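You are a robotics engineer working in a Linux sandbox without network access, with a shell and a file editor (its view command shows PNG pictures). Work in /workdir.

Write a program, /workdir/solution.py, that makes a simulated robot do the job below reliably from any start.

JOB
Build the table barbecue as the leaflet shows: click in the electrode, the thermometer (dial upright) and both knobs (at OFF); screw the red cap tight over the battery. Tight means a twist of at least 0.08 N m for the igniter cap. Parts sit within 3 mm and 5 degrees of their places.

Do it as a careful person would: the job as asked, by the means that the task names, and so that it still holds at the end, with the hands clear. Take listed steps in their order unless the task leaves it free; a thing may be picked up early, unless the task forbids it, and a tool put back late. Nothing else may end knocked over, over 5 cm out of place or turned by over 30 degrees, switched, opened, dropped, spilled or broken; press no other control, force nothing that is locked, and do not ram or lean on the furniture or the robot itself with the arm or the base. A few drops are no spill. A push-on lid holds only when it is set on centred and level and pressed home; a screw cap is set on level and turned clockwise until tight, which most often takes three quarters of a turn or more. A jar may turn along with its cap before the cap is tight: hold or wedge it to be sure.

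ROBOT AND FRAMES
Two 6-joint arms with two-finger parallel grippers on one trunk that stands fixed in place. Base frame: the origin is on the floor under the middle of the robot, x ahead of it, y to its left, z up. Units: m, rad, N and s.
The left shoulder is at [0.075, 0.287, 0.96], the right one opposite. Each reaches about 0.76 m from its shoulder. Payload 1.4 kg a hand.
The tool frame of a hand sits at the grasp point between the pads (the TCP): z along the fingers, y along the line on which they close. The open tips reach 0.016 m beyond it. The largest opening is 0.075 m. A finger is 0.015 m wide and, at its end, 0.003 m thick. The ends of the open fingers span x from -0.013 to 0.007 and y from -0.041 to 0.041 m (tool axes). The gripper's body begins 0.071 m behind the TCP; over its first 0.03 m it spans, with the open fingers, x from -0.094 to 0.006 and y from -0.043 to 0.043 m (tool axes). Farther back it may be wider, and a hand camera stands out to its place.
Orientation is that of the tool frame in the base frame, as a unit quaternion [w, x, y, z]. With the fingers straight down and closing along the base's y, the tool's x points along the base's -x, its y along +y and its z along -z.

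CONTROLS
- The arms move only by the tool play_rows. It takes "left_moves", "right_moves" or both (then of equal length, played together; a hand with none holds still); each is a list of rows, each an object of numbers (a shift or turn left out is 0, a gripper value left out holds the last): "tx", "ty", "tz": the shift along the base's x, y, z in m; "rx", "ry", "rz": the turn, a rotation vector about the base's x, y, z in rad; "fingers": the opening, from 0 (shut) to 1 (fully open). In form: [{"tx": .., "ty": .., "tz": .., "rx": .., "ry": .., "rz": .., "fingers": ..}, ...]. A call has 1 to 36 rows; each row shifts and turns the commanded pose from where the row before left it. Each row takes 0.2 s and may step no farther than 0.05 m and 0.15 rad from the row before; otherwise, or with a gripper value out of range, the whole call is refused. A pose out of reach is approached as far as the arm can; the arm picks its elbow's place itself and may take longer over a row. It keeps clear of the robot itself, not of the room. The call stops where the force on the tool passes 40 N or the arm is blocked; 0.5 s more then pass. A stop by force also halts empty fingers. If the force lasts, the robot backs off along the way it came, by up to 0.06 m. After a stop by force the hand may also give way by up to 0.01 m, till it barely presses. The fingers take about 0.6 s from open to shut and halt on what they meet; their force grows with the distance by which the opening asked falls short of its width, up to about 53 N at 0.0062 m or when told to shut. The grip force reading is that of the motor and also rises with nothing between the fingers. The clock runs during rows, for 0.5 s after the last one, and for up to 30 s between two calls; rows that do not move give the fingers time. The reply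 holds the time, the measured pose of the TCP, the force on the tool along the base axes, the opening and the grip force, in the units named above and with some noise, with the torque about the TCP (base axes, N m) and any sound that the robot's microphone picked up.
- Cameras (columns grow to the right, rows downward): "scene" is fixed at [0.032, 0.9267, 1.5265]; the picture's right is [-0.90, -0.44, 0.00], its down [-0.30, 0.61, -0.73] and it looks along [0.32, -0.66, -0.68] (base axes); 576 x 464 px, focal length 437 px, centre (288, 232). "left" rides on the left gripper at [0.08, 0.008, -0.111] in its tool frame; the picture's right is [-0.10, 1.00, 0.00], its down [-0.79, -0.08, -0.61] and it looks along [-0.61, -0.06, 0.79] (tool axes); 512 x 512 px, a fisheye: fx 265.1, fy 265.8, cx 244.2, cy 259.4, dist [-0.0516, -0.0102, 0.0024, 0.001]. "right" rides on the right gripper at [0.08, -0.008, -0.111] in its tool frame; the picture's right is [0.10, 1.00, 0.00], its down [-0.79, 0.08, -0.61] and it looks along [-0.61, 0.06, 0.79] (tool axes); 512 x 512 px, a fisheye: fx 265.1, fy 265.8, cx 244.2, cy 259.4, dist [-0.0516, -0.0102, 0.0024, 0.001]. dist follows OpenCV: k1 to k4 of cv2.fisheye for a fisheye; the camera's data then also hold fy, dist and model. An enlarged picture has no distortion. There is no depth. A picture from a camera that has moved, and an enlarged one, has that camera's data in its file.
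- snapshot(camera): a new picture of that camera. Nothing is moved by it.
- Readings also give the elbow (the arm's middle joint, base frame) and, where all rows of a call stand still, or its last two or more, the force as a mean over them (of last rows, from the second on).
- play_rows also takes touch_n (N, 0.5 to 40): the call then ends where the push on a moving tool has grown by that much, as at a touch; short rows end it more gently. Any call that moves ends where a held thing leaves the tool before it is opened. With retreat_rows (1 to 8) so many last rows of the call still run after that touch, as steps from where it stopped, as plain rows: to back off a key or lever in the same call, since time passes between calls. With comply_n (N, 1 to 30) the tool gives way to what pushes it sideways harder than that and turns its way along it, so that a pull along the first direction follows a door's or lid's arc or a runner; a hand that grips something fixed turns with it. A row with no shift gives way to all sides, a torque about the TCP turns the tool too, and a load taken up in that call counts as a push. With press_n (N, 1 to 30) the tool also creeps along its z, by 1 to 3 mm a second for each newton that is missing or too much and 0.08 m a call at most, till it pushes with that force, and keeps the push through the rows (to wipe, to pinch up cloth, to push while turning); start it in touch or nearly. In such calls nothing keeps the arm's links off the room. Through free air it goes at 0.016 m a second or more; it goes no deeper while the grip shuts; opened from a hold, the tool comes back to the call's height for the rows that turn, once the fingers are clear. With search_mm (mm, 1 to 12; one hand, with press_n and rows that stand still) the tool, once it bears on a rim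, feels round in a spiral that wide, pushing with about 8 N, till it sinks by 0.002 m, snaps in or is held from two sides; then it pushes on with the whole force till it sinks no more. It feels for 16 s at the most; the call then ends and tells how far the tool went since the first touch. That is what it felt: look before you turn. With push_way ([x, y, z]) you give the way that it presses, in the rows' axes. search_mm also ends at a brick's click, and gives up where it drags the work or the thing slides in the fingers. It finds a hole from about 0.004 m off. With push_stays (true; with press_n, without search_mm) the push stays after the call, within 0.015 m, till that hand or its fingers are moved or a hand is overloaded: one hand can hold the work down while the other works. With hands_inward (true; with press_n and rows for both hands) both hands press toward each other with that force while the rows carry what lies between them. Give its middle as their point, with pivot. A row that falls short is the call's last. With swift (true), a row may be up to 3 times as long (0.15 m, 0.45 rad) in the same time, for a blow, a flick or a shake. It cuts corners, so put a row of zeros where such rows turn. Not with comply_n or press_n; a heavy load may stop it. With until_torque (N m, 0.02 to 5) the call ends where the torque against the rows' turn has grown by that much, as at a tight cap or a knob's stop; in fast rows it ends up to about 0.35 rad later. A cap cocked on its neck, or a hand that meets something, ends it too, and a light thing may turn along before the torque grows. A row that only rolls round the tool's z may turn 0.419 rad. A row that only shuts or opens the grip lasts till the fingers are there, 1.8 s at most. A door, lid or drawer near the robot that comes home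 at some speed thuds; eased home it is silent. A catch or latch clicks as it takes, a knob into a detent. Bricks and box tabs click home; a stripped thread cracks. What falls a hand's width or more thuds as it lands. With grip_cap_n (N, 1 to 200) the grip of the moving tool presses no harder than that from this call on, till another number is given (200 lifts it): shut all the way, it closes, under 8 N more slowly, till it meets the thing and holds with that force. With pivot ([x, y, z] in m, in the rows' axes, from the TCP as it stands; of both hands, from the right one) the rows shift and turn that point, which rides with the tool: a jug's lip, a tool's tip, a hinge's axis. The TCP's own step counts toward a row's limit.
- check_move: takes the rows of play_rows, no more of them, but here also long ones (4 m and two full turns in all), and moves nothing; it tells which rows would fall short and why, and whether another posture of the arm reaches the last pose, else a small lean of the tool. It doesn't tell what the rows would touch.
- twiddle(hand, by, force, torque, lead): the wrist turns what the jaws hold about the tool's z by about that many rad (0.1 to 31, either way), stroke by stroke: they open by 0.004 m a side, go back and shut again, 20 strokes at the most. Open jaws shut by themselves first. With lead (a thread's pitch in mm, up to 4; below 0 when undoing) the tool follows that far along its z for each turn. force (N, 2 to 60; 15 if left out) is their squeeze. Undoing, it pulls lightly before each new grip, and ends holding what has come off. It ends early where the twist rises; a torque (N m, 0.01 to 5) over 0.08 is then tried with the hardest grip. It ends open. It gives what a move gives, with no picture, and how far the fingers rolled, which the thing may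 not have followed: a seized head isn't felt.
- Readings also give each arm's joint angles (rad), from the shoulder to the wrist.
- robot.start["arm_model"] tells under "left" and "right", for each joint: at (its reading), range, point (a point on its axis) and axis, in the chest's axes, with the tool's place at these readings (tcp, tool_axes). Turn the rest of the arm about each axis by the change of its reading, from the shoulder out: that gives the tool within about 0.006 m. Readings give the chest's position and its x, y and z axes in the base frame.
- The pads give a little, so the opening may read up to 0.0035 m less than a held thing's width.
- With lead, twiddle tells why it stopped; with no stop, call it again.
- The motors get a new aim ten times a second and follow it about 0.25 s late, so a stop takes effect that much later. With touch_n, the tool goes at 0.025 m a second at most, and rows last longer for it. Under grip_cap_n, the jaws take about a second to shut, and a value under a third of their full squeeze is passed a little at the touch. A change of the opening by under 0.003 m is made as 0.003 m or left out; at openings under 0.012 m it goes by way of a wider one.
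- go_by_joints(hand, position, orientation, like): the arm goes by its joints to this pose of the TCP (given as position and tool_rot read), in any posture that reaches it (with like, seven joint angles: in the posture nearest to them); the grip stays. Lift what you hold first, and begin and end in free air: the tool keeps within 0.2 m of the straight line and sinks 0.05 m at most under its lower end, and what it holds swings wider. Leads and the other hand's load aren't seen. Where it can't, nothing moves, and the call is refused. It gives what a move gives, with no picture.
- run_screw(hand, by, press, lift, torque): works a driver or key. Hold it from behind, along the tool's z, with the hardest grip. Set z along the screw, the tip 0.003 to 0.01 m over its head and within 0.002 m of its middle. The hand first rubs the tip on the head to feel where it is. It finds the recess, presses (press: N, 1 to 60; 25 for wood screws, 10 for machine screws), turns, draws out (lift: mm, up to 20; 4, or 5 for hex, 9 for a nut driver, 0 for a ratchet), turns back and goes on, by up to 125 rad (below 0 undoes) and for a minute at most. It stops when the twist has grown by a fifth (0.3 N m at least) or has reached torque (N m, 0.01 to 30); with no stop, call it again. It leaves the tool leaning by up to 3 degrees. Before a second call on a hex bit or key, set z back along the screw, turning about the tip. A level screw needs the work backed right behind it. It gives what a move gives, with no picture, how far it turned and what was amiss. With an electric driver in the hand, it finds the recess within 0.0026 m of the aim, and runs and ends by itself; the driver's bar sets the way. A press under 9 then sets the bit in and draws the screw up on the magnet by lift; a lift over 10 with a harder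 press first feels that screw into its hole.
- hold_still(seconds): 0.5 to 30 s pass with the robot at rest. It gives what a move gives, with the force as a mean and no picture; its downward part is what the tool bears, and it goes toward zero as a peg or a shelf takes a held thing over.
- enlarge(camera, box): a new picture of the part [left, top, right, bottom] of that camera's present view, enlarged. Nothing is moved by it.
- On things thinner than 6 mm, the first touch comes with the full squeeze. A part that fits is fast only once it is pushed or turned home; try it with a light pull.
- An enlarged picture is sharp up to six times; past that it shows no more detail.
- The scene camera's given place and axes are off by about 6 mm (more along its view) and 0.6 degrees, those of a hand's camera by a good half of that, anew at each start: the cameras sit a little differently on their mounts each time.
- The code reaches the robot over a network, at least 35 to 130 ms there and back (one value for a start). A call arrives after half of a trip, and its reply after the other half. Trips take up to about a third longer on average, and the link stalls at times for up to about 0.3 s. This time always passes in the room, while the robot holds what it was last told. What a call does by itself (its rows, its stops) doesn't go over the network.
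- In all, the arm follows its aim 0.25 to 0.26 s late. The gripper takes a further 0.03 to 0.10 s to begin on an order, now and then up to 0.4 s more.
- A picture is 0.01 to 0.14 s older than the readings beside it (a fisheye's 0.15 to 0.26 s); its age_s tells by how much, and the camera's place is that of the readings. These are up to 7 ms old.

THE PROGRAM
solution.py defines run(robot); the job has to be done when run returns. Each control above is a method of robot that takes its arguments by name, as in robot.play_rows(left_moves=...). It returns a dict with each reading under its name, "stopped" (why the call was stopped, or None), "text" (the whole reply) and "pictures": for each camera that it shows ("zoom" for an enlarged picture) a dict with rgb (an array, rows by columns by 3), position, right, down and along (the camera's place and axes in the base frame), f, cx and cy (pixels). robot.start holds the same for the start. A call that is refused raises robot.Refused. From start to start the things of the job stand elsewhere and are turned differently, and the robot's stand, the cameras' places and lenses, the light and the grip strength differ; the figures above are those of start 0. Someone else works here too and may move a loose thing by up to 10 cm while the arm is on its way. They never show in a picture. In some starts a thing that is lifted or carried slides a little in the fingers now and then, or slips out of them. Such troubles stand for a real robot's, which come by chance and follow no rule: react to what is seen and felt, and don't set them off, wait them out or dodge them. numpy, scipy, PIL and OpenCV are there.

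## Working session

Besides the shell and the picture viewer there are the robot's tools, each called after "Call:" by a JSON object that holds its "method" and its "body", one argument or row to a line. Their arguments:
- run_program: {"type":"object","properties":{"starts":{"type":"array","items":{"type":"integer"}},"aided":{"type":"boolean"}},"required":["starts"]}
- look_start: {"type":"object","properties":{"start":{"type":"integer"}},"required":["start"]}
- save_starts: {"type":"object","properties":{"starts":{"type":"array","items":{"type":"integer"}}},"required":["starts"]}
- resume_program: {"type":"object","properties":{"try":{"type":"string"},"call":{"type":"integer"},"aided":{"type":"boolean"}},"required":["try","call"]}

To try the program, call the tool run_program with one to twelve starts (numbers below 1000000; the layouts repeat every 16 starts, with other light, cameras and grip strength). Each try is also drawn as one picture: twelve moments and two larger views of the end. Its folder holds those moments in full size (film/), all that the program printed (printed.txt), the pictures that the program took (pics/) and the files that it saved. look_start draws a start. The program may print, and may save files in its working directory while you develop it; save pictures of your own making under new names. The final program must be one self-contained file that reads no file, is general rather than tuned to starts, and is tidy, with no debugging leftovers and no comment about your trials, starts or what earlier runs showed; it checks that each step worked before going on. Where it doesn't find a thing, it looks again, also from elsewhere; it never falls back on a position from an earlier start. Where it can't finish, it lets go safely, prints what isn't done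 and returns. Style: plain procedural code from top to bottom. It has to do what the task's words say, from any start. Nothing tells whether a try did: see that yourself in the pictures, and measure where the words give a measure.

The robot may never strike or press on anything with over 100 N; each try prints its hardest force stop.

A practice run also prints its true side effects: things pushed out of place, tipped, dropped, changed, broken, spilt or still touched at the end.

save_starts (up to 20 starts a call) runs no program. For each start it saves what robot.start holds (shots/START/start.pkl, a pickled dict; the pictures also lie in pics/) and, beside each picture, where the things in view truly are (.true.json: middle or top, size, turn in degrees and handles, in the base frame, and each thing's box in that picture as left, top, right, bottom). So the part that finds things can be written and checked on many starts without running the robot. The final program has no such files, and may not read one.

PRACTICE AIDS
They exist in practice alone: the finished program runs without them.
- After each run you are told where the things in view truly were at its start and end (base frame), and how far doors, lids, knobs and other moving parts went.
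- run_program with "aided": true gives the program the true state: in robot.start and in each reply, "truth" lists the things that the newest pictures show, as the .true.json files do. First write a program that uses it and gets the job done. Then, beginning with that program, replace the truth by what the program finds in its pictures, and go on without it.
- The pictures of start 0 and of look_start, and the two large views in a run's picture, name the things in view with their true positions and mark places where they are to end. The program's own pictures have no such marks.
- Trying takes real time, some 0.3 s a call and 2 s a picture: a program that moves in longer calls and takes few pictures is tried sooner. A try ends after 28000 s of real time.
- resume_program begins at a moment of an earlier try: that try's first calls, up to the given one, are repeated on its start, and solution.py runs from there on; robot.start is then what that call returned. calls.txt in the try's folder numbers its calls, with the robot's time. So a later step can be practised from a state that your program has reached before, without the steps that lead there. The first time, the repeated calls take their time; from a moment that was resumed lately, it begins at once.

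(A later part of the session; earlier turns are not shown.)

```bash
cd /workdir; cat src/d_fit.py src/e_arm.py src/f_world.py
```

```text
# ---------------------------------------------------------------- fitting meshes to pictures


def project(lens, X):
    """Pixels of points that are given in the camera's axes."""
    if "dist" not in lens:
        return X[..., :2] / np.maximum(X[..., 2:], 1e-4) * lens["f"] + (lens["cx"], lens["cy"])
    r = np.hypot(X[..., 0], X[..., 1]) + 1e-12
    t = np.arctan2(r, X[..., 2])
    bent = t * np.polyval(list(lens["dist"])[::-1] + [1], t * t)
    return X[..., :2] * (bent / r)[..., None] * (lens["f"], lens["fy"]) + (lens["cx"], lens["cy"])


def rays(lens, pixels):
    """Unit directions, in the camera's axes, of these pixels."""
    v = (np.asarray(pixels, float) - (lens["cx"], lens["cy"])) / (lens["f"], lens.get("fy", lens["f"]))
    if "dist" not in lens:
        return unit(np.concatenate([v, np.ones_like(v[..., :1])], -1))
    bent = norm(v) + 1e-12
    t = bent
    for _ in range(8):
        t = bent / np.polyval(list(lens["dist"])[::-1] + [1], np.minimum(t * t, 2))
    return np.concatenate([v * (np.sin(t) / bent)[..., None], np.cos(t)[..., None]], -1)


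def in_picture(lens, pixels, border=4):
    height, width = lens["rgb"].shape[:2]
    inside = ((pixels > border) & (pixels < (width - border, height - border))).all(-1)
    if "dist" in lens:
        inside &= norm(pixels - (lens["cx"], lens["cy"])) < 1.0 * lens["f"] - border
    return inside


def sample(image, pixels):
    at = (pixels - 0.5).astype(np.float32)
    return cv2.remap(image, at[..., 0], at[..., 1], cv2.INTER_LINEAR, borderMode=cv2.BORDER_REPLICATE)


def first_hits(directions, bodies):
    """Distance, paint, normal and body number of what each ray meets first; bodies are (mesh, pose in the camera)."""
    count = len(directions)
    depth, paint, normal, body = np.full(count, 9.0), np.zeros(count, int), np.zeros((count, 3)), np.full(count, -1)
    d = directions.astype(np.float32)
    for number, (mesh, T) in enumerate(bodies):
        points = carry(T, mesh["points"])
        middle = (points.max(0) + points.min(0)) / 2
        ratio = norm(points - middle).max() / norm(middle)
        near = np.flatnonzero(d @ unit(middle) > (np.sqrt(1 - ratio ** 2) if ratio < 1 else -1))
        if not len(near):
            continue
        normals = mesh["normals"] @ T[:3, :3].T
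        corners = points[mesh["faces"]]
        offset = (normals * corners[:, 0]).sum(1)
        front = np.flatnonzero(offset < 0)
        corners = unit(corners[front])
        centre = unit(corners.sum(1))
        spread = (corners * centre[:, None]).sum(2).min(1)
        ray, face = np.nonzero(d[near] @ centre.T.astype(np.float32) > (spread - 1e-6).astype(np.float32))
        ray = near[ray]
        walls = np.cross(corners, np.roll(corners, -1, 1))
        inside = (np.einsum("ij,ikj->ik", directions[ray], walls[face]) <= 1e-12).all(1)
        ray, face = ray[inside], front[face[inside]]
        far = offset[face] / np.minimum((directions[ray] * normals[face]).sum(1), -1e-9)
        order = np.argsort(-far)
        order = order[far[order] < depth[ray[order]]]
        ray, face = ray[order], face[order]
        depth[ray], paint[ray], normal[ray], body[ray] = far[order], mesh["paint"][face], normals[face], number
    return depth, paint, normal, body


def edge_points(lens, mesh, T, others, spacing):
    """Points on the visible edges of a mesh at pose T in the camera, with the step in tone expected across them."""
    X = carry(T, mesh["points"])
    facing = ((mesh["normals"] @ T[:3, :3].T) * X[mesh["faces"][:, 0]]).sum(1) < 0
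    a, b, f, g = mesh["edges"].T
    edge = np.flatnonzero((facing[f] != facing[g]) | (mesh["marked"] & facing[f]))
    A, B = X[a[edge]], X[b[edge]]
    length = np.r_[0, np.cumsum(norm(unit(A) - unit(B)) * lens["f"])]
    at = np.arange(spacing / 2, length[-1], spacing)
    k = np.searchsorted(length, at) - 1
    share = (at - length[k]) / (length[k + 1] - length[k])
    P = A[k] + share[:, None] * (B[k] - A[k])
    pixel = project(lens, P)
    keep = in_picture(lens, pixel) & (P[:, 2] > 0.01)
    k, share, P, pixel = k[keep], share[keep], P[keep], pixel[keep]
    along = unit(project(lens, P + 1e-4 * unit(B[k] - A[k])) - pixel)
    across = along[:, ::-1] * (-1, 1)
    directions = np.vstack([unit(P), rays(lens, pixel - 1.2 * across), rays(lens, pixel + 1.2 * across)])
    depth, paint, normal, body = (np.split(v, 3) for v in first_hits(directions, [(mesh, T)] + others))
    far = norm(P)
    seen = depth[0] > far - 0.6 * MM
    for side in (1, 2):
        seen &= (body[side] <= 0) | (depth[side] > far - 3 * MM)
    seen &= (paint[1] != paint[2]) | ((normal[1] * normal[2]).sum(1) < 0.9) | (abs(depth[1] - depth[2]) > 3 * MM)
    step = PAINT_TONES[paint[2]] - PAINT_TONES[paint[1]]
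    step[:, 0] = np.sign(step[:, 0]) * np.maximum(abs(step[:, 0]) - 0.45, 0)
    runs = abs((B - A)[k][seen] @ T[:3, :3]).argmax(1)
    return dict(P=P[seen], pixel=pixel[seen], across=across[seen], step=step[seen], edge=edge[k][seen],
                share=share[seen], rarity=(np.bincount(runs)[runs] + 0.06 * len(runs)) ** -0.6)


def picture_tones(lens):
    if "tones" not in lens:
        lens["tones"] = tones(cv2.GaussianBlur(lens["rgb"].astype(np.float32), (0, 0), 0.7))
    return lens["tones"]


def nearby_edges(lens, points, reach, most):
    """Offsets (px) and strengths (0 to 1) of the picture's best edges across each point."""
    offsets = np.arange(-reach - 1.5, reach + 2)
    across = points["across"][:, None]
    line = points["pixel"][:, None] + offsets[None, :, None] * across
    profile = sum(sample(picture_tones(lens), line + k * across[..., ::-1] * (1, -1)) for k in (-2, 0, 2)) / 3
    slope = np.diff(profile, axis=1)
    size = norm(points["step"])
    signed = np.maximum((slope * unit(points["step"])[:, None]).sum(2), 0)
    answer = np.where(size[:, None] > 0.3, signed, norm(slope))
    left, mid, right = answer[:, :-2], answer[:, 1:-1], answer[:, 2:]
    peak = (mid > left) & (mid >= right) & in_picture(lens, line[:, 1:-2], 2)
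    place = np.arange(-reach, reach + 1) + 0.5 * (right - left) / np.maximum(2 * mid - left - right, 1e-6)
    faint = (0.016 + 0.045 * np.minimum(size, 1))[:, None]
    strength = peak * mid ** 2 / (mid ** 2 + faint ** 2) * (0.6 + 0.4 * mid / (mid.max(1, keepdims=True) + 1e-9))
    best = np.argsort(-strength, 1)[:, :most]
    return np.take_along_axis(place, best, 1), np.take_along_axis(strength, best, 1)


def pixel_motion(lens, points, C, origin):
    """How each point moves across its edge (px) for a step of the body about origin; C is the camera's pose."""
    P = points["P"]
    pull = np.stack([((project(lens, P + 1e-5 * e) - points["pixel"]) * points["across"]).sum(1)
                     for e in np.eye(3)], 1) / 1e-5 @ C[:3, :3].T
    return np.hstack([pull, np.cross(carry(C, P) - origin, pull)])


def coarse_search(J, place, strength, rarity):
    """The shift, in units of the prior, at which most points meet an edge: a narrowing random search."""
    pick = np.random.default_rng(0)
    if len(J) > 260:
        some = pick.choice(len(J), 260, replace=False, p=rarity / rarity.sum())
        J, place, strength = J[some], place[some], strength[some]
    span = int(abs(place[strength > 0]).max(initial=1)) + 4
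    grid = np.arange(-span, span + 0.5, 0.5)
    mean, root, best = np.zeros(J.shape[1]), np.eye(J.shape[1]), np.zeros(J.shape[1])
    for _ in range(7):
        width = max(1.2, 0.2 * np.median(norm(J @ root)))
        table = (strength[..., None] * np.exp(-0.5 * ((grid - place[..., None]) / width) ** 2)).max(1)
        tries = np.vstack([best, mean + pick.standard_normal((500, len(mean))) @ root.T])
        cell = np.clip(np.rint((tries @ J.T + span) * 2), 0, len(grid) - 1).astype(int)
        score = table[np.arange(len(J)), cell].mean(1) - 0.004 * (tries ** 2).sum(1)
        elite = tries[np.argsort(-score)[:30]]
        best, mean = elite[0], elite.mean(0)
        root = np.linalg.cholesky(1.3 * np.cov(elite.T).reshape(len(mean), -1) + 0.08 * root @ root.T)
    return best


def fit(lens, C, mesh, start, spread, others, rounds=4):
    """Fits a mesh to a picture taken from C, while others, given as (mesh, pose), may hide it.

    The columns of spread are the steps from start that are as likely as one standard deviation; all rounds but the
    last two search that far. The result holds the pose, the information that the picture gave about it, the share of
    edge points that found an edge and their number."""
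    back, T, z = inverse(C), start, np.zeros(spread.shape[1])
    others = [(other_mesh, back @ S) for other_mesh, S in others]
    result = dict(T=T, info=np.zeros((6, 6)), pull=np.zeros(6), score=0.0, count=0)
    for turn in range(rounds):
        wide = turn < rounds - 2
        scale = lens["f"] / norm((back @ T)[:3, 3])
        size = norm(np.ptp(mesh["points"], axis=0)) * scale
        grain = max(1, 0.12 * MM * scale + 0.0005 * size)
        points = edge_points(lens, mesh, back @ T, others, np.clip(size / (25 if wide else 50), 2, 9))
        if len(points["P"]) < 6:
            return dict(result, score=0.0, count=0)
        J = pixel_motion(lens, points, C, T[:3, 3]) / grain
        A = J @ spread
        reach = np.percentile(norm(A), 80) * (2.6 if turn == 0 else 1)
        place, strength = nearby_edges(lens, points, int(np.clip(reach * wide, 5, 50) * grain), 7 if wide else 4)
        place = place / grain
        weight = min(1.0, 120 / len(J)) / 0.7 ** 2
        dz = coarse_search(A * 0.4 ** turn, place, strength, points["rarity"]) * 0.4 ** turn if wide else 0 * z
        for width in (2.0, 1.5, 1.2, 1.0, 1.0, 1.0):
            miss = place - (A @ dz)[:, None]
            match = strength * np.exp(-0.5 * (miss / width) ** 2)
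            best = match.argmax(1)[:, None]
            w, aim = np.take_along_axis(match, best, 1)[:, 0], np.take_along_axis(place, best, 1)[:, 0]
            dz = np.linalg.solve(A.T * w @ A * weight + np.eye(len(z)), A.T @ (w * aim) * weight - z)
        z = z + dz
        T = nudge(start, spread @ z)
        result = dict(T=T, info=J.T * w @ J * weight, pull=J.T @ (w * (aim - A @ dz)) * weight,
                      score=np.average(w, weights=points["rarity"]), count=len(w))
    return result


# ---------------------------------------------------------------- the arms

HANDS = ("left", "right")
FRICTION = np.array([0.11, 0.27, 0.08, 0.5, 0.42, 0.45]) * DEG
ARMS = {hand: dict(errors=np.zeros(18), heading=np.zeros(6), flank=np.zeros(6), lag=np.zeros(6), friction=FRICTION)
        for hand in HANDS}
ZEROS, SAG, SLOP, FOOT = slice(0, 6), slice(6, 9), slice(9, 15), slice(15, 18)
SIDE = {"left": -1.0, "right": 1.0}
JOINT_LOW = np.array([-2.583, -1.536, 0.035, -1.536, 0.035, -2.059])
JOINT_HIGH = np.array([3.019, 2.059, 3.054, 1.536, 3.107, 2.059])
SHOULDER, UPPER_ARM, FOREARM, WRIST = 0.02, 0.264, np.array([-0.06, 0, 0.245]), 0.074
WRIST_TO_TCP = np.array([0.044, 0, 0.1663])
FOREARM_OUTLINE = [(-112, 35), (-112, 18), (-75, -8), (-40, -35), (0, -40), (-25, 90), (-30, 180), (-22, 245), (-60, 282),
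                   (-102, 262), (-104, 215), (-92, 175), (-92, 110), (-100, 60), (-112, 35)]
FOREARM_DOTS = MM * np.array([(x, y, z) for a, b in itertools.pairwise(np.array(FOREARM_OUTLINE))
                              for x, z in np.linspace(a, b, 1 + int(norm(a - b) / 22), False) for y in (-35, 0, 35)])


def other(hand):
    return HANDS[hand == "left"]


def arm_base(hand):
    return np.array([0.06, -0.3 * SIDE[hand], 0.96]) + ARMS[hand]["errors"][FOOT]


def arm_chain(hand, q):
    """A point on each joint's axis, the axes and the tool's pose."""
    s = SIDE[hand]
    R1 = rot_z(s * q[0])
    R4 = R1 @ rot_y(q[1] + q[2] + q[3])
    R5 = R4 @ rot_x(s * q[4])
    R = R5 @ rot_y(q[5]) @ [[1, 0, 0], [0, 0, s], [0, -s, 0]]
    points = np.cumsum([arm_base(hand), R1[:, 0] * SHOULDER, (R1 @ rot_y(q[1]))[:, 2] * UPPER_ARM,
                        R1 @ rot_y(q[1] + q[2]) @ FOREARM, R4[:, 2] * WRIST, np.zeros(3)], 0)
    axes = np.array([s * UP, R1[:, 1], R1[:, 1], R1[:, 1], s * R4[:, 0], R5[:, 1]])
    return points, axes, pose(R, points[5] + R @ WRIST_TO_TCP)


def forward(hand, q):
    return arm_chain(hand, q)[2]


def joint_motion(hand, q, point):
    """The step of a point of the tool (in the base frame) for a turn of each joint."""
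    points, axes, _ = arm_chain(hand, q)
    return np.vstack([np.cross(axes, point - points).T, axes.T])


def joints_for(hand, T):
    """Joint angles (elbow up) for one tool pose or a stack of them; NaN where the arm is too short."""
    s = SIDE[hand]
    R = T[..., :3, :3]
    w = T[..., :3, 3] - R @ WRIST_TO_TCP - arm_base(hand)
    swing = np.arctan2(w[..., 1], w[..., 0])
    c, n = np.cos(swing)[..., None], np.sin(swing)[..., None]
    outward, sideways = c * R[..., 0, :] + n * R[..., 1, :], c * R[..., 1, :] - n * R[..., 0, :]
    q5 = np.arccos(np.clip(s * sideways[..., 2], -1, 1))
    q6 = np.arctan2(s * sideways[..., 0], sideways[..., 1])
    pitch = np.arctan2(outward[..., 2], R[..., 2, 2]) % (2 * np.pi)
    r = np.hypot(w[..., 0], w[..., 1]) - SHOULDER - WRIST * np.sin(pitch)
    u = w[..., 2] - WRIST * np.cos(pitch)
    fore = norm(FOREARM)
    cosine = (r * r + u * u - UPPER_ARM ** 2 - fore ** 2) / (2 * UPPER_ARM * fore)
    bend = np.arccos(np.where(abs(cosine) < 1, cosine, np.nan))
    q2 = np.arctan2(r, u) - np.arctan2(fore * np.sin(bend), UPPER_ARM + fore * np.cos(bend))
    q3 = bend + np.arctan2(-FOREARM[0], FOREARM[2])
    return np.stack([s * swing, q2, q3, pitch - q2 - q3, q5, q6], -1)


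def forearm_points(hand, q):
    """Dots on the forearm and on the beak of its elbow, for one posture or a stack of them."""
    x, y, z = FOREARM_DOTS.T
    upper, fore, swing = q[..., 1:2], q[..., 1:2] + q[..., 2:3], SIDE[hand] * q[..., :1]
    out = SHOULDER + UPPER_ARM * np.sin(upper) + x * np.cos(fore) + z * np.sin(fore)
    up = UPPER_ARM * np.cos(upper) + z * np.cos(fore) - x * np.sin(fore)
    return arm_base(hand) + np.stack([out * np.cos(swing) - y * np.sin(swing), out * np.sin(swing) + y * np.cos(swing), up], -1)


def joint_room(q):
    """How far (rad) a posture is from the nearest joint stop and from a straight elbow."""
    room = np.minimum(np.minimum(q - JOINT_LOW, JOINT_HIGH - q).min(-1), (q[..., 2] - 0.5) / 2)
    return np.where(np.isnan(room), -1, room)


# ---------------------------------------------------------------- what is believed: one Kalman filter over all frames
#
# Every node has a parent, a pose T in it and six places in the filter. An arm has eighteen: the zero error of each
# joint, the sag of three of them under the arm's weight, the present play in each, and the shift of its foot.

NODES = {}
BELIEF = {"cov": np.zeros((0, 0))}
ZERO_ERROR = np.array([0.5, 0.45, 0.6, 3.3, 1.7, 3.6]) * DEG
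PLAY = np.array([0.07, 0.1, 0.12, 0.15, 0.15, 0.2]) * DEG
BACKLASH = np.array([0.07, 0.06, 0.01, 0.02, 0.03, 0.02]) * DEG
GIVE = np.array([0.25, 0.05, 0, 0.1, 0, 0]) * DEG


def new_places(sigmas):
    old = len(BELIEF["cov"])
    BELIEF["cov"] = np.pad(BELIEF["cov"], (0, len(sigmas)))
    BELIEF["cov"][old:, old:] = np.diag(np.square(sigmas))
    return np.arange(old, old + len(sigmas))


def doubt(across, height, tilt, turn):
    """The spread of a pose, from mm and degrees."""
    return np.diag([across * MM, across * MM, height * MM, tilt * DEG, tilt * DEG, turn * DEG])


def set_node(name, parent, T, spread, **facts):
    """Enters a node, or gives it a new pose that owes nothing to its past."""
    node = NODES.setdefault(name, {})
    if "places" not in node:
        node["places"] = new_places(np.zeros(6))
    node.update(parent=parent, T=T, **facts)
    places = node["places"]
    BELIEF["cov"][places] = 0
    BELIEF["cov"][:, places] = 0
    loosen(name, spread)


def loosen(name, spread):
    places = NODES[name]["places"]
    BELIEF["cov"][np.ix_(places, places)] += spread @ spread.T


def note_pose(hand, read):
    """Enters the tool's pose as the motors tell it; what was learnt of the play in the joints fades as they move.

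    A link trails its motor by the backlash, and gives a little to the torque on it."""
    arm = ARMS[hand]
    q = joints_for(hand, shift(*arm["errors"][FOOT]) @ read)
    if np.isnan(q).any():
        q = arm["encoders"]
    moved = abs(q - arm.get("q", q))
    kept = np.exp(-moved.max() / 0.25 - moved / 0.08)
    play = arm["places"][SLOP]
    arm["errors"][SLOP] *= kept
    BELIEF["cov"][play] *= kept[:, None]
    BELIEF["cov"][:, play] *= kept
    BELIEF["cov"][play, play] += PLAY ** 2 * (1 - kept ** 2)
    arm["flank"] = np.clip(arm["flank"] + (q - arm.get("q", q)) / (0.1 * DEG), -1, 1)
    arm["twists"] = np.r_[arm["force"], arm["torque"]] @ joint_motion(hand, q, read[:3, 3])
    arm.update(q=q, lag=GIVE * arm["twists"] - BACKLASH * arm["flank"])


def note_readings(reply):
    for hand in HANDS:
        w, x, y, z = reply[hand + "_tool_rot"]
        ARMS[hand].update(read=pose(Rotation.from_quat([x, y, z, w]).as_matrix(), reply[hand + "_position"]),
                          encoders=np.delete(reply[hand + "_joint angles"], 2), gap=reply[hand + "_finger_gap"],
                          force=np.array(reply.get(hand + "_mean force", reply[hand + "_force"])),
                          torque=np.array(reply[hand + "_wrist_torque"]), squeeze=reply[hand + "_gripper_force"])
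        note_pose(hand, ARMS[hand]["read"])


def joint_errors(hand, q):
    """True less read joint angles at this posture, and their dependence on the arm's places in the filter."""
    points, axes, T = arm_chain(hand, q)
    weights = np.array([points[2], points[3], carry(T, [-0.04, 0, -0.13])])
    levers = np.cross(weights[None] - points[1:4, None], -UP) @ axes[1]
    sag = (levers * np.triu(np.ones((3, 3)))) @ [12, 10, 10] - [5, 4, 0]
    share = np.hstack([np.eye(6), np.eye(6)[:, 1:4] * sag, np.eye(6), np.zeros((6, 3))])
    return share @ ARMS[hand]["errors"] + ARMS[hand]["lag"], share


def true_joints(hand):
    return ARMS[hand]["q"] + joint_errors(hand, ARMS[hand]["q"])[0]


def lever(offset):
    """Carries a step over to a point that lies this far off."""
    L = np.eye(6)
    L[:3, 3:] = -skew(offset)
    return L


def both(R):
    return np.kron(np.eye(2), R)


def trace(name):
    """A node's pose in the base frame, and how it steps with each place of the filter."""
    J = np.zeros((6, len(BELIEF["cov"])))
    if name is None:
        return np.eye(4), J
    if name in ARMS:
        arm = ARMS[name]
        error, share = joint_errors(name, arm["q"])
        T = forward(name, arm["q"] + error)
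        J[:, arm["places"]] = joint_motion(name, arm["q"] + error, T[:3, 3]) @ share
        J[:3, arm["places"][FOOT]] = np.eye(3)
        return T, J
    node = NODES[name]
    P, J = trace(node["parent"])
    T = P @ node["T"]
    J = lever(T[:3, 3] - P[:3, 3]) @ J
    J[:, node["places"]] += both(P[:3, :3])
    return T, J


def where(name):
    if name in NODES:
        return where(NODES[name]["parent"]) @ NODES[name]["T"]
    return np.eye(4) if name is None else forward(name, true_joints(name))


def relative(name, base):
    """The pose of a node in the base frame, and how it steps against another node."""
    (T, J), (B, K) = trace(name), trace(base)
    return T, J - lever(T[:3, 3] - B[:3, 3]) @ K


def reparent(name, parent):
    node = NODES[name]
    T, H = relative(name, parent)
    back = inverse(where(parent))
    A = np.eye(len(BELIEF["cov"]))
    A[node["places"]] = both(back[:3, :3]) @ H
    BELIEF["cov"] = A @ BELIEF["cov"] @ A.T
    node.update(parent=parent, T=back @ T)


def root_of(cov):
    values, vectors = np.linalg.eigh(cov + np.eye(6) * 1e-12)
    return vectors * np.sqrt(np.maximum(values, 1e-12))


def apply_change(change):
    for node in NODES.values():
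        node["T"] = nudge(node["T"], change[node["places"]])
    for arm in ARMS.values():
        arm["errors"] += change[arm["places"]]


def absorb(name, base, found, info, pull=np.zeros(6)):
    """Takes in that a node stands at the pose found, if base stands where it is believed to, with this information."""
    P, before = BELIEF["cov"], where(base)
    total = np.zeros(len(P))
    for _ in range(3):
        T, H = relative(name, base)
        moved = where(base) @ inverse(before)
        turn = both(moved[:3, :3])
        now = turn @ info @ turn.T
        gain = P @ H.T @ np.linalg.inv(np.eye(6) + now @ H @ P @ H.T)
        change = gain @ (turn @ pull + now @ (step_to(T, moved @ found) + H @ total)) - total
        apply_change(change)
        total += change
    P = P - gain @ now @ H @ P
    BELIEF["cov"] = (P + P.T) / 2


def spread_against(name, base):
    H = relative(name, base)[1]
    return root_of(H @ BELIEF["cov"] @ H.T)


def take_fit(name, base, result, floor=doubt(0.2, 0.2, 0.15, 0.15)):
    """Absorbs a fit, but trusts it no further than the mesh is true."""
    damp = np.linalg.inv(np.eye(6) + result["info"] @ floor @ floor.T)
    absorb(name, base, result["T"], damp @ result["info"], damp @ result["pull"])


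def camera_pose(lens):
    axes = np.array([lens["right"], lens["down"], lens["along"]]).T
    return pose(Rotation.from_matrix(axes).as_matrix(), lens["position"])


def begin_belief(start):
    """Straight ahead of its shoulder a tool stands about where it is read, however far the joints are off."""
    for arm in ARMS.values():
        arm["places"] = new_places(np.r_[ZERO_ERROR, [0.1 * DEG] * 3, PLAY, [2.5 * MM] * 3])
    note_readings(start)
    for hand, arm in ARMS.items():
        ahead = arm_base(hand) + (0.32, 0, -0.06)
        motion = joint_motion(hand, joints_for(hand, pose(pointing(0), ahead)), ahead)
        A = np.eye(len(BELIEF["cov"]))
        A[np.ix_(arm["places"][FOOT], arm["places"][ZEROS])] = -motion[:3]
        BELIEF["cov"] = A @ BELIEF["cov"] @ A.T
        lens = start["pictures"][hand]
        arm.update(mount=inverse(arm["read"]) @ camera_pose(lens), lens=lens)
        set_node(hand + " camera", hand, arm["mount"], doubt(3.5, 3.5, 0.35, 0.35))
    set_node("table", None, shift(0, 0, 0.74), doubt(0, 5, 0, 0))


def things(*kinds):
    return [name for name, node in NODES.items() if "kind" in node and (not kinds or node["kind"] in kinds)]


def kind_of(name):
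    return KINDS[NODES[name]["kind"]]


def holder_of(name):
    return NODES[name]["parent"] if NODES[name]["parent"] in HANDS else None


def load_of(hand):
    return next((name for name in things() if holder_of(name) == hand), None)


def middle_of(name):
    return carry(where(name), (kind_of(name)["shell"]["low"] + kind_of(name)["shell"]["high"]) / 2)


def table_height():
    return NODES["table"]["T"][2, 3]
```

```bash
cd /workdir; cat src/g_motion.py src/h_sight.py
```

```text
# ---------------------------------------------------------------- moving an arm

RIG = {"heard": "", "surveyed": False}
SLAB = shell([block(0, 0, 2000, 2000, -500, 0, "table")], 9000)
TRUNK = shell([block(30, 0, 135, 440, 760, 858, "hand"), block(-55, 0, 45, 45, 840, 1600, "hand")]
              + [lathe([(66, 840), (66, 1000)], "hand", 60, y, sides=12) for y in (-300, 300)], 9000)
CUPBOARD = shell([block(-107, -841, 160, 350, 453, 1200, "green"), block(-192, -841, 35, 330, 437, 453, "white"),
                  block(-287, -841, 20, 60, 480, 650, "steel")], 9000)
UNKNOWN_ROOM = shell([block(830, -600, 500, 450, 1150, 2000, "table"), block(1000, 0, 550, 2000, 0, 2000, "table")], 9000)
TABLETOP = np.array([(x, y, 0) for x in (-0.497, 0.06) for y in (-0.5, 0.48)])
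UNSEEN = 0.11
PARKED = {"left": pose(pointing(0.8), (0.22, 0.48, 0.97)), "right": pose(pointing(-0.8), (0.23, -0.49, 0.89))}


class Trouble(Exception):
    """A step did not go as planned."""


def call(control, **arguments):
    try:
        reply = getattr(RIG["robot"], control)(**arguments)
    except RIG["robot"].Refused as refusal:
        raise Trouble(f"the robot refused a move: {refusal}")
    note_readings(reply)
    RIG["heard"] += " " + (reply.get("heard") or "")
    return reply


def row_of(step):
    return dict(zip(("tx", "ty", "tz", "rx", "ry", "rz"), np.asarray(step, float).tolist()))


def play(hand, rows, **options):
    """Plays rows, in as many calls as it takes, and tells why they were stopped, if they were."""
    for first in range(0, len(rows), 36):
        stopped = call("play_rows", **{hand + "_moves": rows[first:first + 36]}, **options)["stopped"]
        if stopped:
            ARMS[hand]["heading"] = np.zeros(6)
            return stopped
    return None


def set_fingers(hand, gap, squeeze=200, wait=1):
    play(hand, [{"fingers": float(np.clip(gap / WIDEST, 0, 1))}] + [{}] * wait, grip_cap_n=squeeze)


def drive(hand, path, pace=1.0, wait=1, gap=None, **options):
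    """Goes through these true joint angles; each joint is led by as much as its friction holds it back."""
    arm, commands = ARMS[hand], []
    heading, before = arm["heading"], arm["heading"]
    for k, q in enumerate(path):
        if k:
            ahead = path[min(k + 3, len(path) - 1)] - path[k - 1]
            heading = np.where(abs(ahead) > 0.3 * FRICTION, np.sign(ahead), heading)
        commands.append(forward(hand, q - joint_errors(hand, q)[0] + (heading - before) * arm["friction"]))
    arm["heading"] = heading
    rows, last = [], commands[0]
    for T, following in zip(commands[1:], commands[2:] + [None]):
        if following is None or row_share(step_to(last, following)) > pace:
            step = step_to(last, T)
            count = 1 + int(row_share(step) / pace)
            rows += [row_of(step / count)] * count
            last = T
    if gap is not None:
        rows[0] = dict(rows[0], fingers=min(gap / WIDEST, 1.0))
    return play(hand, rows + [{}] * wait, **options)


def row_share(step):
    return max(norm(step[:3]) / 0.045, norm(step[3:]) / 0.14)


def straight(hand, aim):
    """The joint angles along a straight line of the tool."""
    start = where(hand)
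    step = step_to(start, aim)
    path = joints_for(hand, np.array([nudge(start, step * t) for t in np.linspace(0, 1, 2 + int(4 * row_share(step)))]))
    if np.isnan(path).any():
        raise Trouble("out of reach")
    return path


def glide(hand, aim, pace=0.5, **options):
    return drive(hand, straight(hand, aim), pace, **options)


def offset_to(hand, aim, points):
    """The shift that takes the middle of these points of the tool to where the aim puts it."""
    return (carry(aim, points) - carry(where(hand), points)).mean(0)


def shove(hand, points, move, wrist=(0, 0, 0)):
    """A short move of these points of the tool by the three big joints, while the wrist's joints turn as given.

    What a joint falls short by when it turns back teaches its friction."""
    arm, q = ARMS[hand], true_joints(hand)
    J = joint_motion(hand, q, carry(where(hand), points).mean(0))[:3]
    step = np.r_[np.linalg.solve(J[:, :3], move - J[:, 3:] @ wrist), wrist]
    heading, before, force = arm["heading"], arm["encoders"] + arm["lag"], arm["force"]
    drive(hand, [q, q + step], 0.4, 2)
    if norm(arm["force"] - force) < 6:
        short = (step - arm["encoders"] - arm["lag"] + before) * arm["heading"] * (arm["heading"] * heading < 0)
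        arm["friction"] = np.clip(arm["friction"] + 0.2 * short, 0.2 * FRICTION, 3 * FRICTION)


def wrist_turns(hand, aim, lean, twist):
    """What the wrist's joints have to turn by, leaving out what is within this lean, or this twist about the vertical."""
    q = true_joints(hand)
    step = straight(hand, aim)[-1] - q
    left = np.r_[0, 0, 0, np.where(abs(step[3:5]) < lean * np.array([1, 0.6]), step[3:5], 0), 0]
    about_vertical = joint_motion(hand, q, aim[:3, 3])[5]
    if abs(about_vertical[5]) > 0.4:
        step[5] += about_vertical @ left / about_vertical[5]
    return (step - left)[3:] * (1, 1, abs(step[5]) > twist)


def home_in(hand, aim, points, tolerance, lean=2 * DEG, twist=1.5 * DEG, tries=6):
    """Small corrections until the tool is at the aim; tells whether it was there already. Height counts less."""
    for turn in range(tries):
        move, wrist = offset_to(hand, aim, points), wrist_turns(hand, aim, lean, twist)
        if norm(move * (1, 1, 0.35)) < tolerance and not wrist.any():
            return turn == 0
        shove(hand, points, move * np.interp(norm(move), (MM, 4 * MM), (0.7, 0.95)), 0.9 * wrist)
    return False


def lower(hand, aim, points, stride=0.0025):
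    """Goes down in short strides that also take out the drift, till it is at the aim or comes to rest on something."""
    arm, stalls, behind, spent = ARMS[hand], 0, 0.0, np.zeros(2)
    free = arm["force"][2] + 3
    while stalls < 2 and arm["force"][2] < free + 4:
        move = offset_to(hand, aim, points)
        if move[2] > -0.7 * MM:
            return
        down = min(stride, 0.5 * MM - move[2])
        aside = (np.clip(spent + 0.6 * move[:2], -3 * MM, 3 * MM) - spent) * (stalls == 0)
        spent += aside
        level = raised(aim, -move[2] - down)
        wrist = wrist_turns(hand, level, 3 * DEG, 2 * DEG)
        bend = (straight(hand, level)[-1] - true_joints(hand))[3]
        if not wrist[0] and bend * arm["heading"][3] > 0:
            wrist[0] = np.clip(bend, -4.5 * down, 4.5 * down)
        shove(hand, points, np.r_[aside, -down], wrist)
        sunk = offset_to(hand, aim, points)[2] - move[2]
        stalls = stalls + 1 if sunk < 0.4 * down else 0
        behind = max(behind + down - sunk, 0) * (sunk < 0.8 * down)
        if not behind:
            free = arm["force"][2]
    if behind > 2 * MM:
        shove(hand, points, (behind - 2 * MM) * UP)


def room_bodies():
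    """The wall that the leaflet's stand is backed against, and the cupboard that hangs on it."""
    if not things("stand"):
        return [(UNKNOWN_ROOM, np.eye(4))]
    return [(SLAB, where("stand") @ pose(rot_y(-np.pi / 2), (0.055, 0, 0))), (CUPBOARD, where("stand"))]


def within_table(points):
    """How far these points lie inside the edge of the table."""
    local = carry(inverse(where("stand")), points)[..., :2]
    return np.minimum(local - TABLETOP[0, :2], TABLETOP[-1, :2] - local).min(-1)


def obstacles(*apart):
    """All that stands in the room, but for these things and what the hands carry."""
    bodies = [(kind_of(name)["shell"], where(name)) for name in things() if name not in apart and not holder_of(name)]
    return bodies + room_bodies() + [(TRUNK, np.eye(4))] + [(SLAB, raised(where("table"), UNSEEN))] * (not RIG["surveyed"])


def hand_body(hand):
    return hand_at(ARMS[hand]["gap"])["shell"], where(hand)


def arm_dots(hand, postures):
    """Dots on the hand, on what it carries and round the wrist and the forearm, for each posture."""
    dots = hand_at(ARMS[hand]["gap"])["shell"]["dots"][::2]
    load = load_of(hand)
    if load:
        held = kind_of(load)["shell"]["dots"]
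        dots = np.vstack([dots, carry(NODES[load]["T"], held[::1 + len(held) // 300])])
    ball = unit(np.array(list(itertools.product((-1, 0, 1), repeat=3)), float))[::2]
    result = []
    for q in postures:
        points, axes, T = arm_chain(hand, q)
        motor = points[4] - np.outer((0.03, 0.055), axes[4]) * SIDE[hand]
        result.append(np.vstack([carry(T, dots), forearm_points(hand, q), (motor[:, None] + 0.033 * ball).reshape(-1, 3)]))
    return np.array(result)


def route(hand, goal, margin):
    """Joint angles along a free way to this posture: direct, or else from two random trees that grow together."""
    start = true_joints(hand)
    bodies = obstacles() + [(SLAB, where("table")), hand_body(other(hand))]
    reach = np.array([0.5, 0.5, 0.4, 0.25, 0.2, 0.15])
    ends = [(q, clearance(arm_dots(hand, [q]), bodies)[0]) for q in (start, goal)]

    def between(a, b):
        return np.linspace(a, b, 2 + int(norm((b - a) * reach) / 0.01))

    def free(postures, growth):
        needed = np.min([min(room * 0.75, room - MM) + growth * norm((postures - q) * reach) for q, room in ends], 0)
        return (clearance(arm_dots(hand, postures), bodies, margin + MM) >= np.minimum(needed, margin)).all()

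    def open_way(a, b, growth=0.15):
        """Near its ends a way may be as tight as they are."""
        postures = between(a, b)[1:]
        return all(free(postures[k::4], growth) for k in (2, 0, 1, 3) if k < len(postures))

    def over(q, height):
        """A posture with the tool at least this high, drawn in towards the shoulder if it has to be."""
        T = forward(hand, q)
        inward = unit((arm_base(hand) - T[:3, 3]) * (1, 1, 0))
        ups = joints_for(hand, np.array([shift(*inward * d) @ raised(T, max(height - T[2, 3], 0)) for d in np.arange(8) / 100]))
        return ups[np.argmax(np.minimum(arm_room(hand, ups), 0.06))]

    way = [start, goal] if open_way(start, goal) else None
    for height in table_height() + np.arange(0.06, 0.3, 0.02):
        a, b = over(start, height), over(goal, height)
        if not way and arm_room(hand, np.array([a, b])).min() > 0 and open_way(a, b):
            way = [start, a, b, goal] if open_way(start, a, 0.02) and open_way(b, goal, 0.02) else None
    pick = np.random.default_rng(0)
    trees = [[[start]], [[goal]]]
    for turn in range(500):
        if way:
            break
        own, far = trees[turn % 2], trees[1 - turn % 2]
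        towards = start + pick.random() * (goal - start) + pick.standard_normal(6) * 0.5 - (0, 0.3, 0, 0, 0, 0)
        branch = min(own, key=lambda chain: norm((chain[-1] - towards) * reach))
        step = towards - branch[-1]
        q = branch[-1] + step * min(1, pick.choice((0.02, 0.06, 0.15)) / norm(step * reach))
        if arm_room(hand, q) > 0.04 and open_way(branch[-1], q):
            own.append(branch + [q])
            facing = min(far, key=lambda chain: norm((chain[-1] - q) * reach))
            if open_way(q, facing[-1]):
                way = (own[-1] + facing[::-1])[::-1 if turn % 2 else 1]
    if not way:
        if margin < 0.01:
            raise Trouble("no free way")
        return route(hand, goal, margin * 0.6)
    legs, k = [], 0
    while k < len(way) - 1:
        last = next(j for j in range(len(way) - 1, k, -1) if j == k + 1 or open_way(way[k], way[j]))
        legs.append(between(way[k], way[last]))
        k = last
    return legs


def arm_room(hand, q):
    return joint_room(q - ARMS[hand]["errors"][ZEROS])


def travel(hand, aim, alone=True, gap=None):
    """Takes the tool to a pose in free air; the other arm first gets out of the way."""
    if alone and norm(where(other(hand))[:3, 3] - PARKED[other(hand)][:3, 3]) > 0.04:
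        travel(other(hand), PARKED[other(hand)], False)
    goal = joints_for(hand, aim)
    if arm_room(hand, goal) < 0:
        raise Trouble("out of reach")
    for leg in route(hand, goal, 0.02):
        if drive(hand, leg, 0.6 if load_of(hand) else 0.9, 1, gap):
            raise Trouble("the arm met something on its way")
    if row_share(step_to(where(hand), aim)) > 0.6:
        raise Trouble("the arm fell short")


# ---------------------------------------------------------------- looking at things that are known

GAZE = np.array([-0.17, 0, 0.985])
PLATE_MESH = solid([block(30, 0, 125, 430, 780, 840, "hand")])
LINK_MESH = solid([block(0, 0, 36, 36, -30, 290, "hand")])


def picture(hand, around=None):
    """A new picture of a hand's camera, enlarged about these points if any are given."""
    camera = hand + " camera"
    pixels = project(ARMS[hand]["lens"], carry(inverse(where(camera)), around if around is not None else np.zeros((1, 3))))
    middle, half = (pixels.max(0) + pixels.min(0)) / 2, max(np.ptp(pixels, axis=0).max() / 2 + 10, 45)
    if around is None or half > 150:
        lens = RIG["robot"].snapshot(camera=hand)["pictures"][hand]
    else:
        box = np.r_[np.clip(middle - half, 0, 472), np.clip(middle + half, 40, 512)]
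        lens = RIG["robot"].enlarge(camera=hand, box=[int(v) for v in box])["pictures"]["zoom"] | {"box": box}
    return dict(lens, hand=hand, q=ARMS[hand]["q"], gap=ARMS[hand]["gap"])


def in_the_way(*apart):
    """The meshes that may hide something, with their poses."""
    meshes = [(kind_of(name)["mesh"], where(name)) for name in things() if name not in apart] + [(PLATE_MESH, np.eye(4))]
    for hand in HANDS:
        q = true_joints(hand)
        joints, swing = arm_chain(hand, q)[0], rot_z(SIDE[hand] * q[0])
        meshes += [(hand_at(ARMS[hand]["gap"])["mesh"], where(hand)), (LINK_MESH, pose(swing @ rot_y(q[1]), joints[1])),
                   (LINK_MESH, pose(swing @ rot_y(q[1] + q[2]), joints[2]) @ shift(-0.06, 0, 0))]
    return meshes


def mesh_error(name, camera):
    """A mesh that is a little too large or too small is seen at a wrong distance."""
    return np.c_[doubt(0.15, 0.15, 0.15, 0.15), np.r_[0.012 * (middle_of(name) - where(camera)[:3, 3]), 0, 0, 0]]


def sight(name, lens, T, spread, tries, enough=0.58):
    """Fits a thing to a picture, from this pose and then from others about it, without changing the belief."""
    C, facts, others = where(lens["hand"] + " camera"), kind_of(name), in_the_way(name)

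    def better(result):
        return result if result["score"] > best["score"] + 0.005 and result["count"] > 0.6 * first["count"] else best

    best = first = fit(lens, C, facts["mesh"], T, spread, others)
    if tries == 1 or first["count"] < 40:
        return best
    for step in np.random.default_rng(0).standard_normal((tries - 1, 6)) @ spread.T:
        if best["score"] < enough:
            best = better(fit(lens, C, facts["mesh"], nudge(T, step), spread * 0.7, others))
    for _ in range(3):
        before = best
        for echo in facts["echoes"]:
            best = better(fit(lens, C, facts["mesh"], best["T"] @ echo, spread * 0.3, others, 2))
        if best is before:
            break
    return best


def observe(name, lens, boldness=1.0, tries=5, least=0.45):
    """Corrects the belief by a thing in a picture; None if too little of it is in view, else whether it was there.

    Only a clearly better fit shows that the thing has wandered; then what was known of its pose is given up."""
    camera, node = lens["hand"] + " camera", NODES[name]
    known, error = spread_against(name, camera), mesh_error(name, camera)
    cov = known @ known.T + error @ error.T
    result, wandered = sight(name, lens, where(name), root_of(cov), 1), False
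    if result["count"] < 40:
        return None
    if result["score"] < 0.66 or tries > 9:
        wander = both(where(node["parent"])[:3, :3]) @ node["wander"] * boldness
        wide = sight(name, lens, where(name), root_of(cov + wander @ wander.T), tries, 0.58 if tries < 10 else 1)
        step = step_to(where(name), wide["T"])
        far = step @ wide["info"] @ np.linalg.solve(np.eye(6) + cov @ wide["info"], step) > 20
        if wide["score"] > result["score"] + (0.06 if far else 0.01) and wide["count"] > 0.6 * result["count"]:
            result, wandered = wide, far
    if result["score"] < least:
        return False
    if wandered:
        loosen(name, node["wander"] * boldness)
    take_fit(name, camera, result, error)
    return True


def share_in_view(name, lens):
    """How much of a thing is in the picture and not behind something else."""
    back, dots = inverse(where(lens["hand"] + " camera")), kind_of(name)["shell"]["dots"]
    X = carry(back @ where(name), dots[::1 + len(dots) // 60])
    depth = first_hits(unit(X), [(mesh, back @ T) for mesh, T in in_the_way(name)])[0]
    return np.mean(in_picture(lens, project(lens, X)) & (X[:, 2] > 0) & (depth > norm(X) - 5 * MM))


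def take_bearings(lens):
    """Corrects the belief by the firebox; where that is not seen in its place, the arm's calibration is doubted.

    Tells whether it was there, or None if too little of it shows."""
    hand, camera = lens["hand"], lens["hand"] + " camera"
    share = share_in_view("firebox", lens) if things("firebox") else 0
    if share < 0.15:
        return None
    if calibrated(hand):
        seen = observe("firebox", lens)
        if seen or share < 0.35:
            return seen or None
    kept, places = BELIEF["cov"].copy(), ARMS[hand]["places"][ZEROS]
    BELIEF["cov"][places, places] += (0.3 * ZERO_ERROR) ** 2
    loosen(camera, doubt(1, 1, 0.2, 0.2))
    if observe("firebox", lens, tries=16, least=0.5):
        return True
    BELIEF["cov"] = kept
    return False if share > 0.35 else None


def calibrated(hand):
    return bool(norm(spread_against("table", hand + " camera")[3:5]).max() < DEG)


def corners_of(name):
    body = kind_of(name)["shell"]
    return carry(where(name), np.stack(np.meshgrid(*zip(body["low"], body["high"])), -1).reshape(-1, 3))


def find_own_fingers(hand, lens):
    camera = hand + " camera"
    result = fit(lens, where(camera), solid(finger_pieces(ARMS[hand]["gap"])), where(hand),
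                 spread_against(hand, camera), [(solid(WRIST_PIECES[:2]), where(hand))], 5)
    if result["score"] > 0.45:
        take_fit(hand, camera, result, doubt(0.3, 0.3, 0.3, 0.3))
    return result["score"]


def view_of(hand, point, turn=0.0, distances=(0.3, 0.26, 0.22, 0.34)):
    """A free pose of the tool from which its camera sees this point, as nearly from above as may be."""
    bodies = obstacles() + [(SLAB, raised(where("table"), 0.11))]
    heading = np.arctan2(*(point - arm_base(hand))[1::-1]) + turn
    for pitch, distance in itertools.product(np.arange(0, 1, 0.1), distances):
        R = pointing(heading, pitch)
        T = pose(R, point - R @ (ARMS[hand]["mount"][:3, 3] + distance * GAZE))
        q = joints_for(hand, T)
        if arm_room(hand, q) > 0.12 and clearance(arm_dots(hand, [q]), bodies, 0.04)[0] > 0.03:
            return T
    raise Trouble("no view of it")
```

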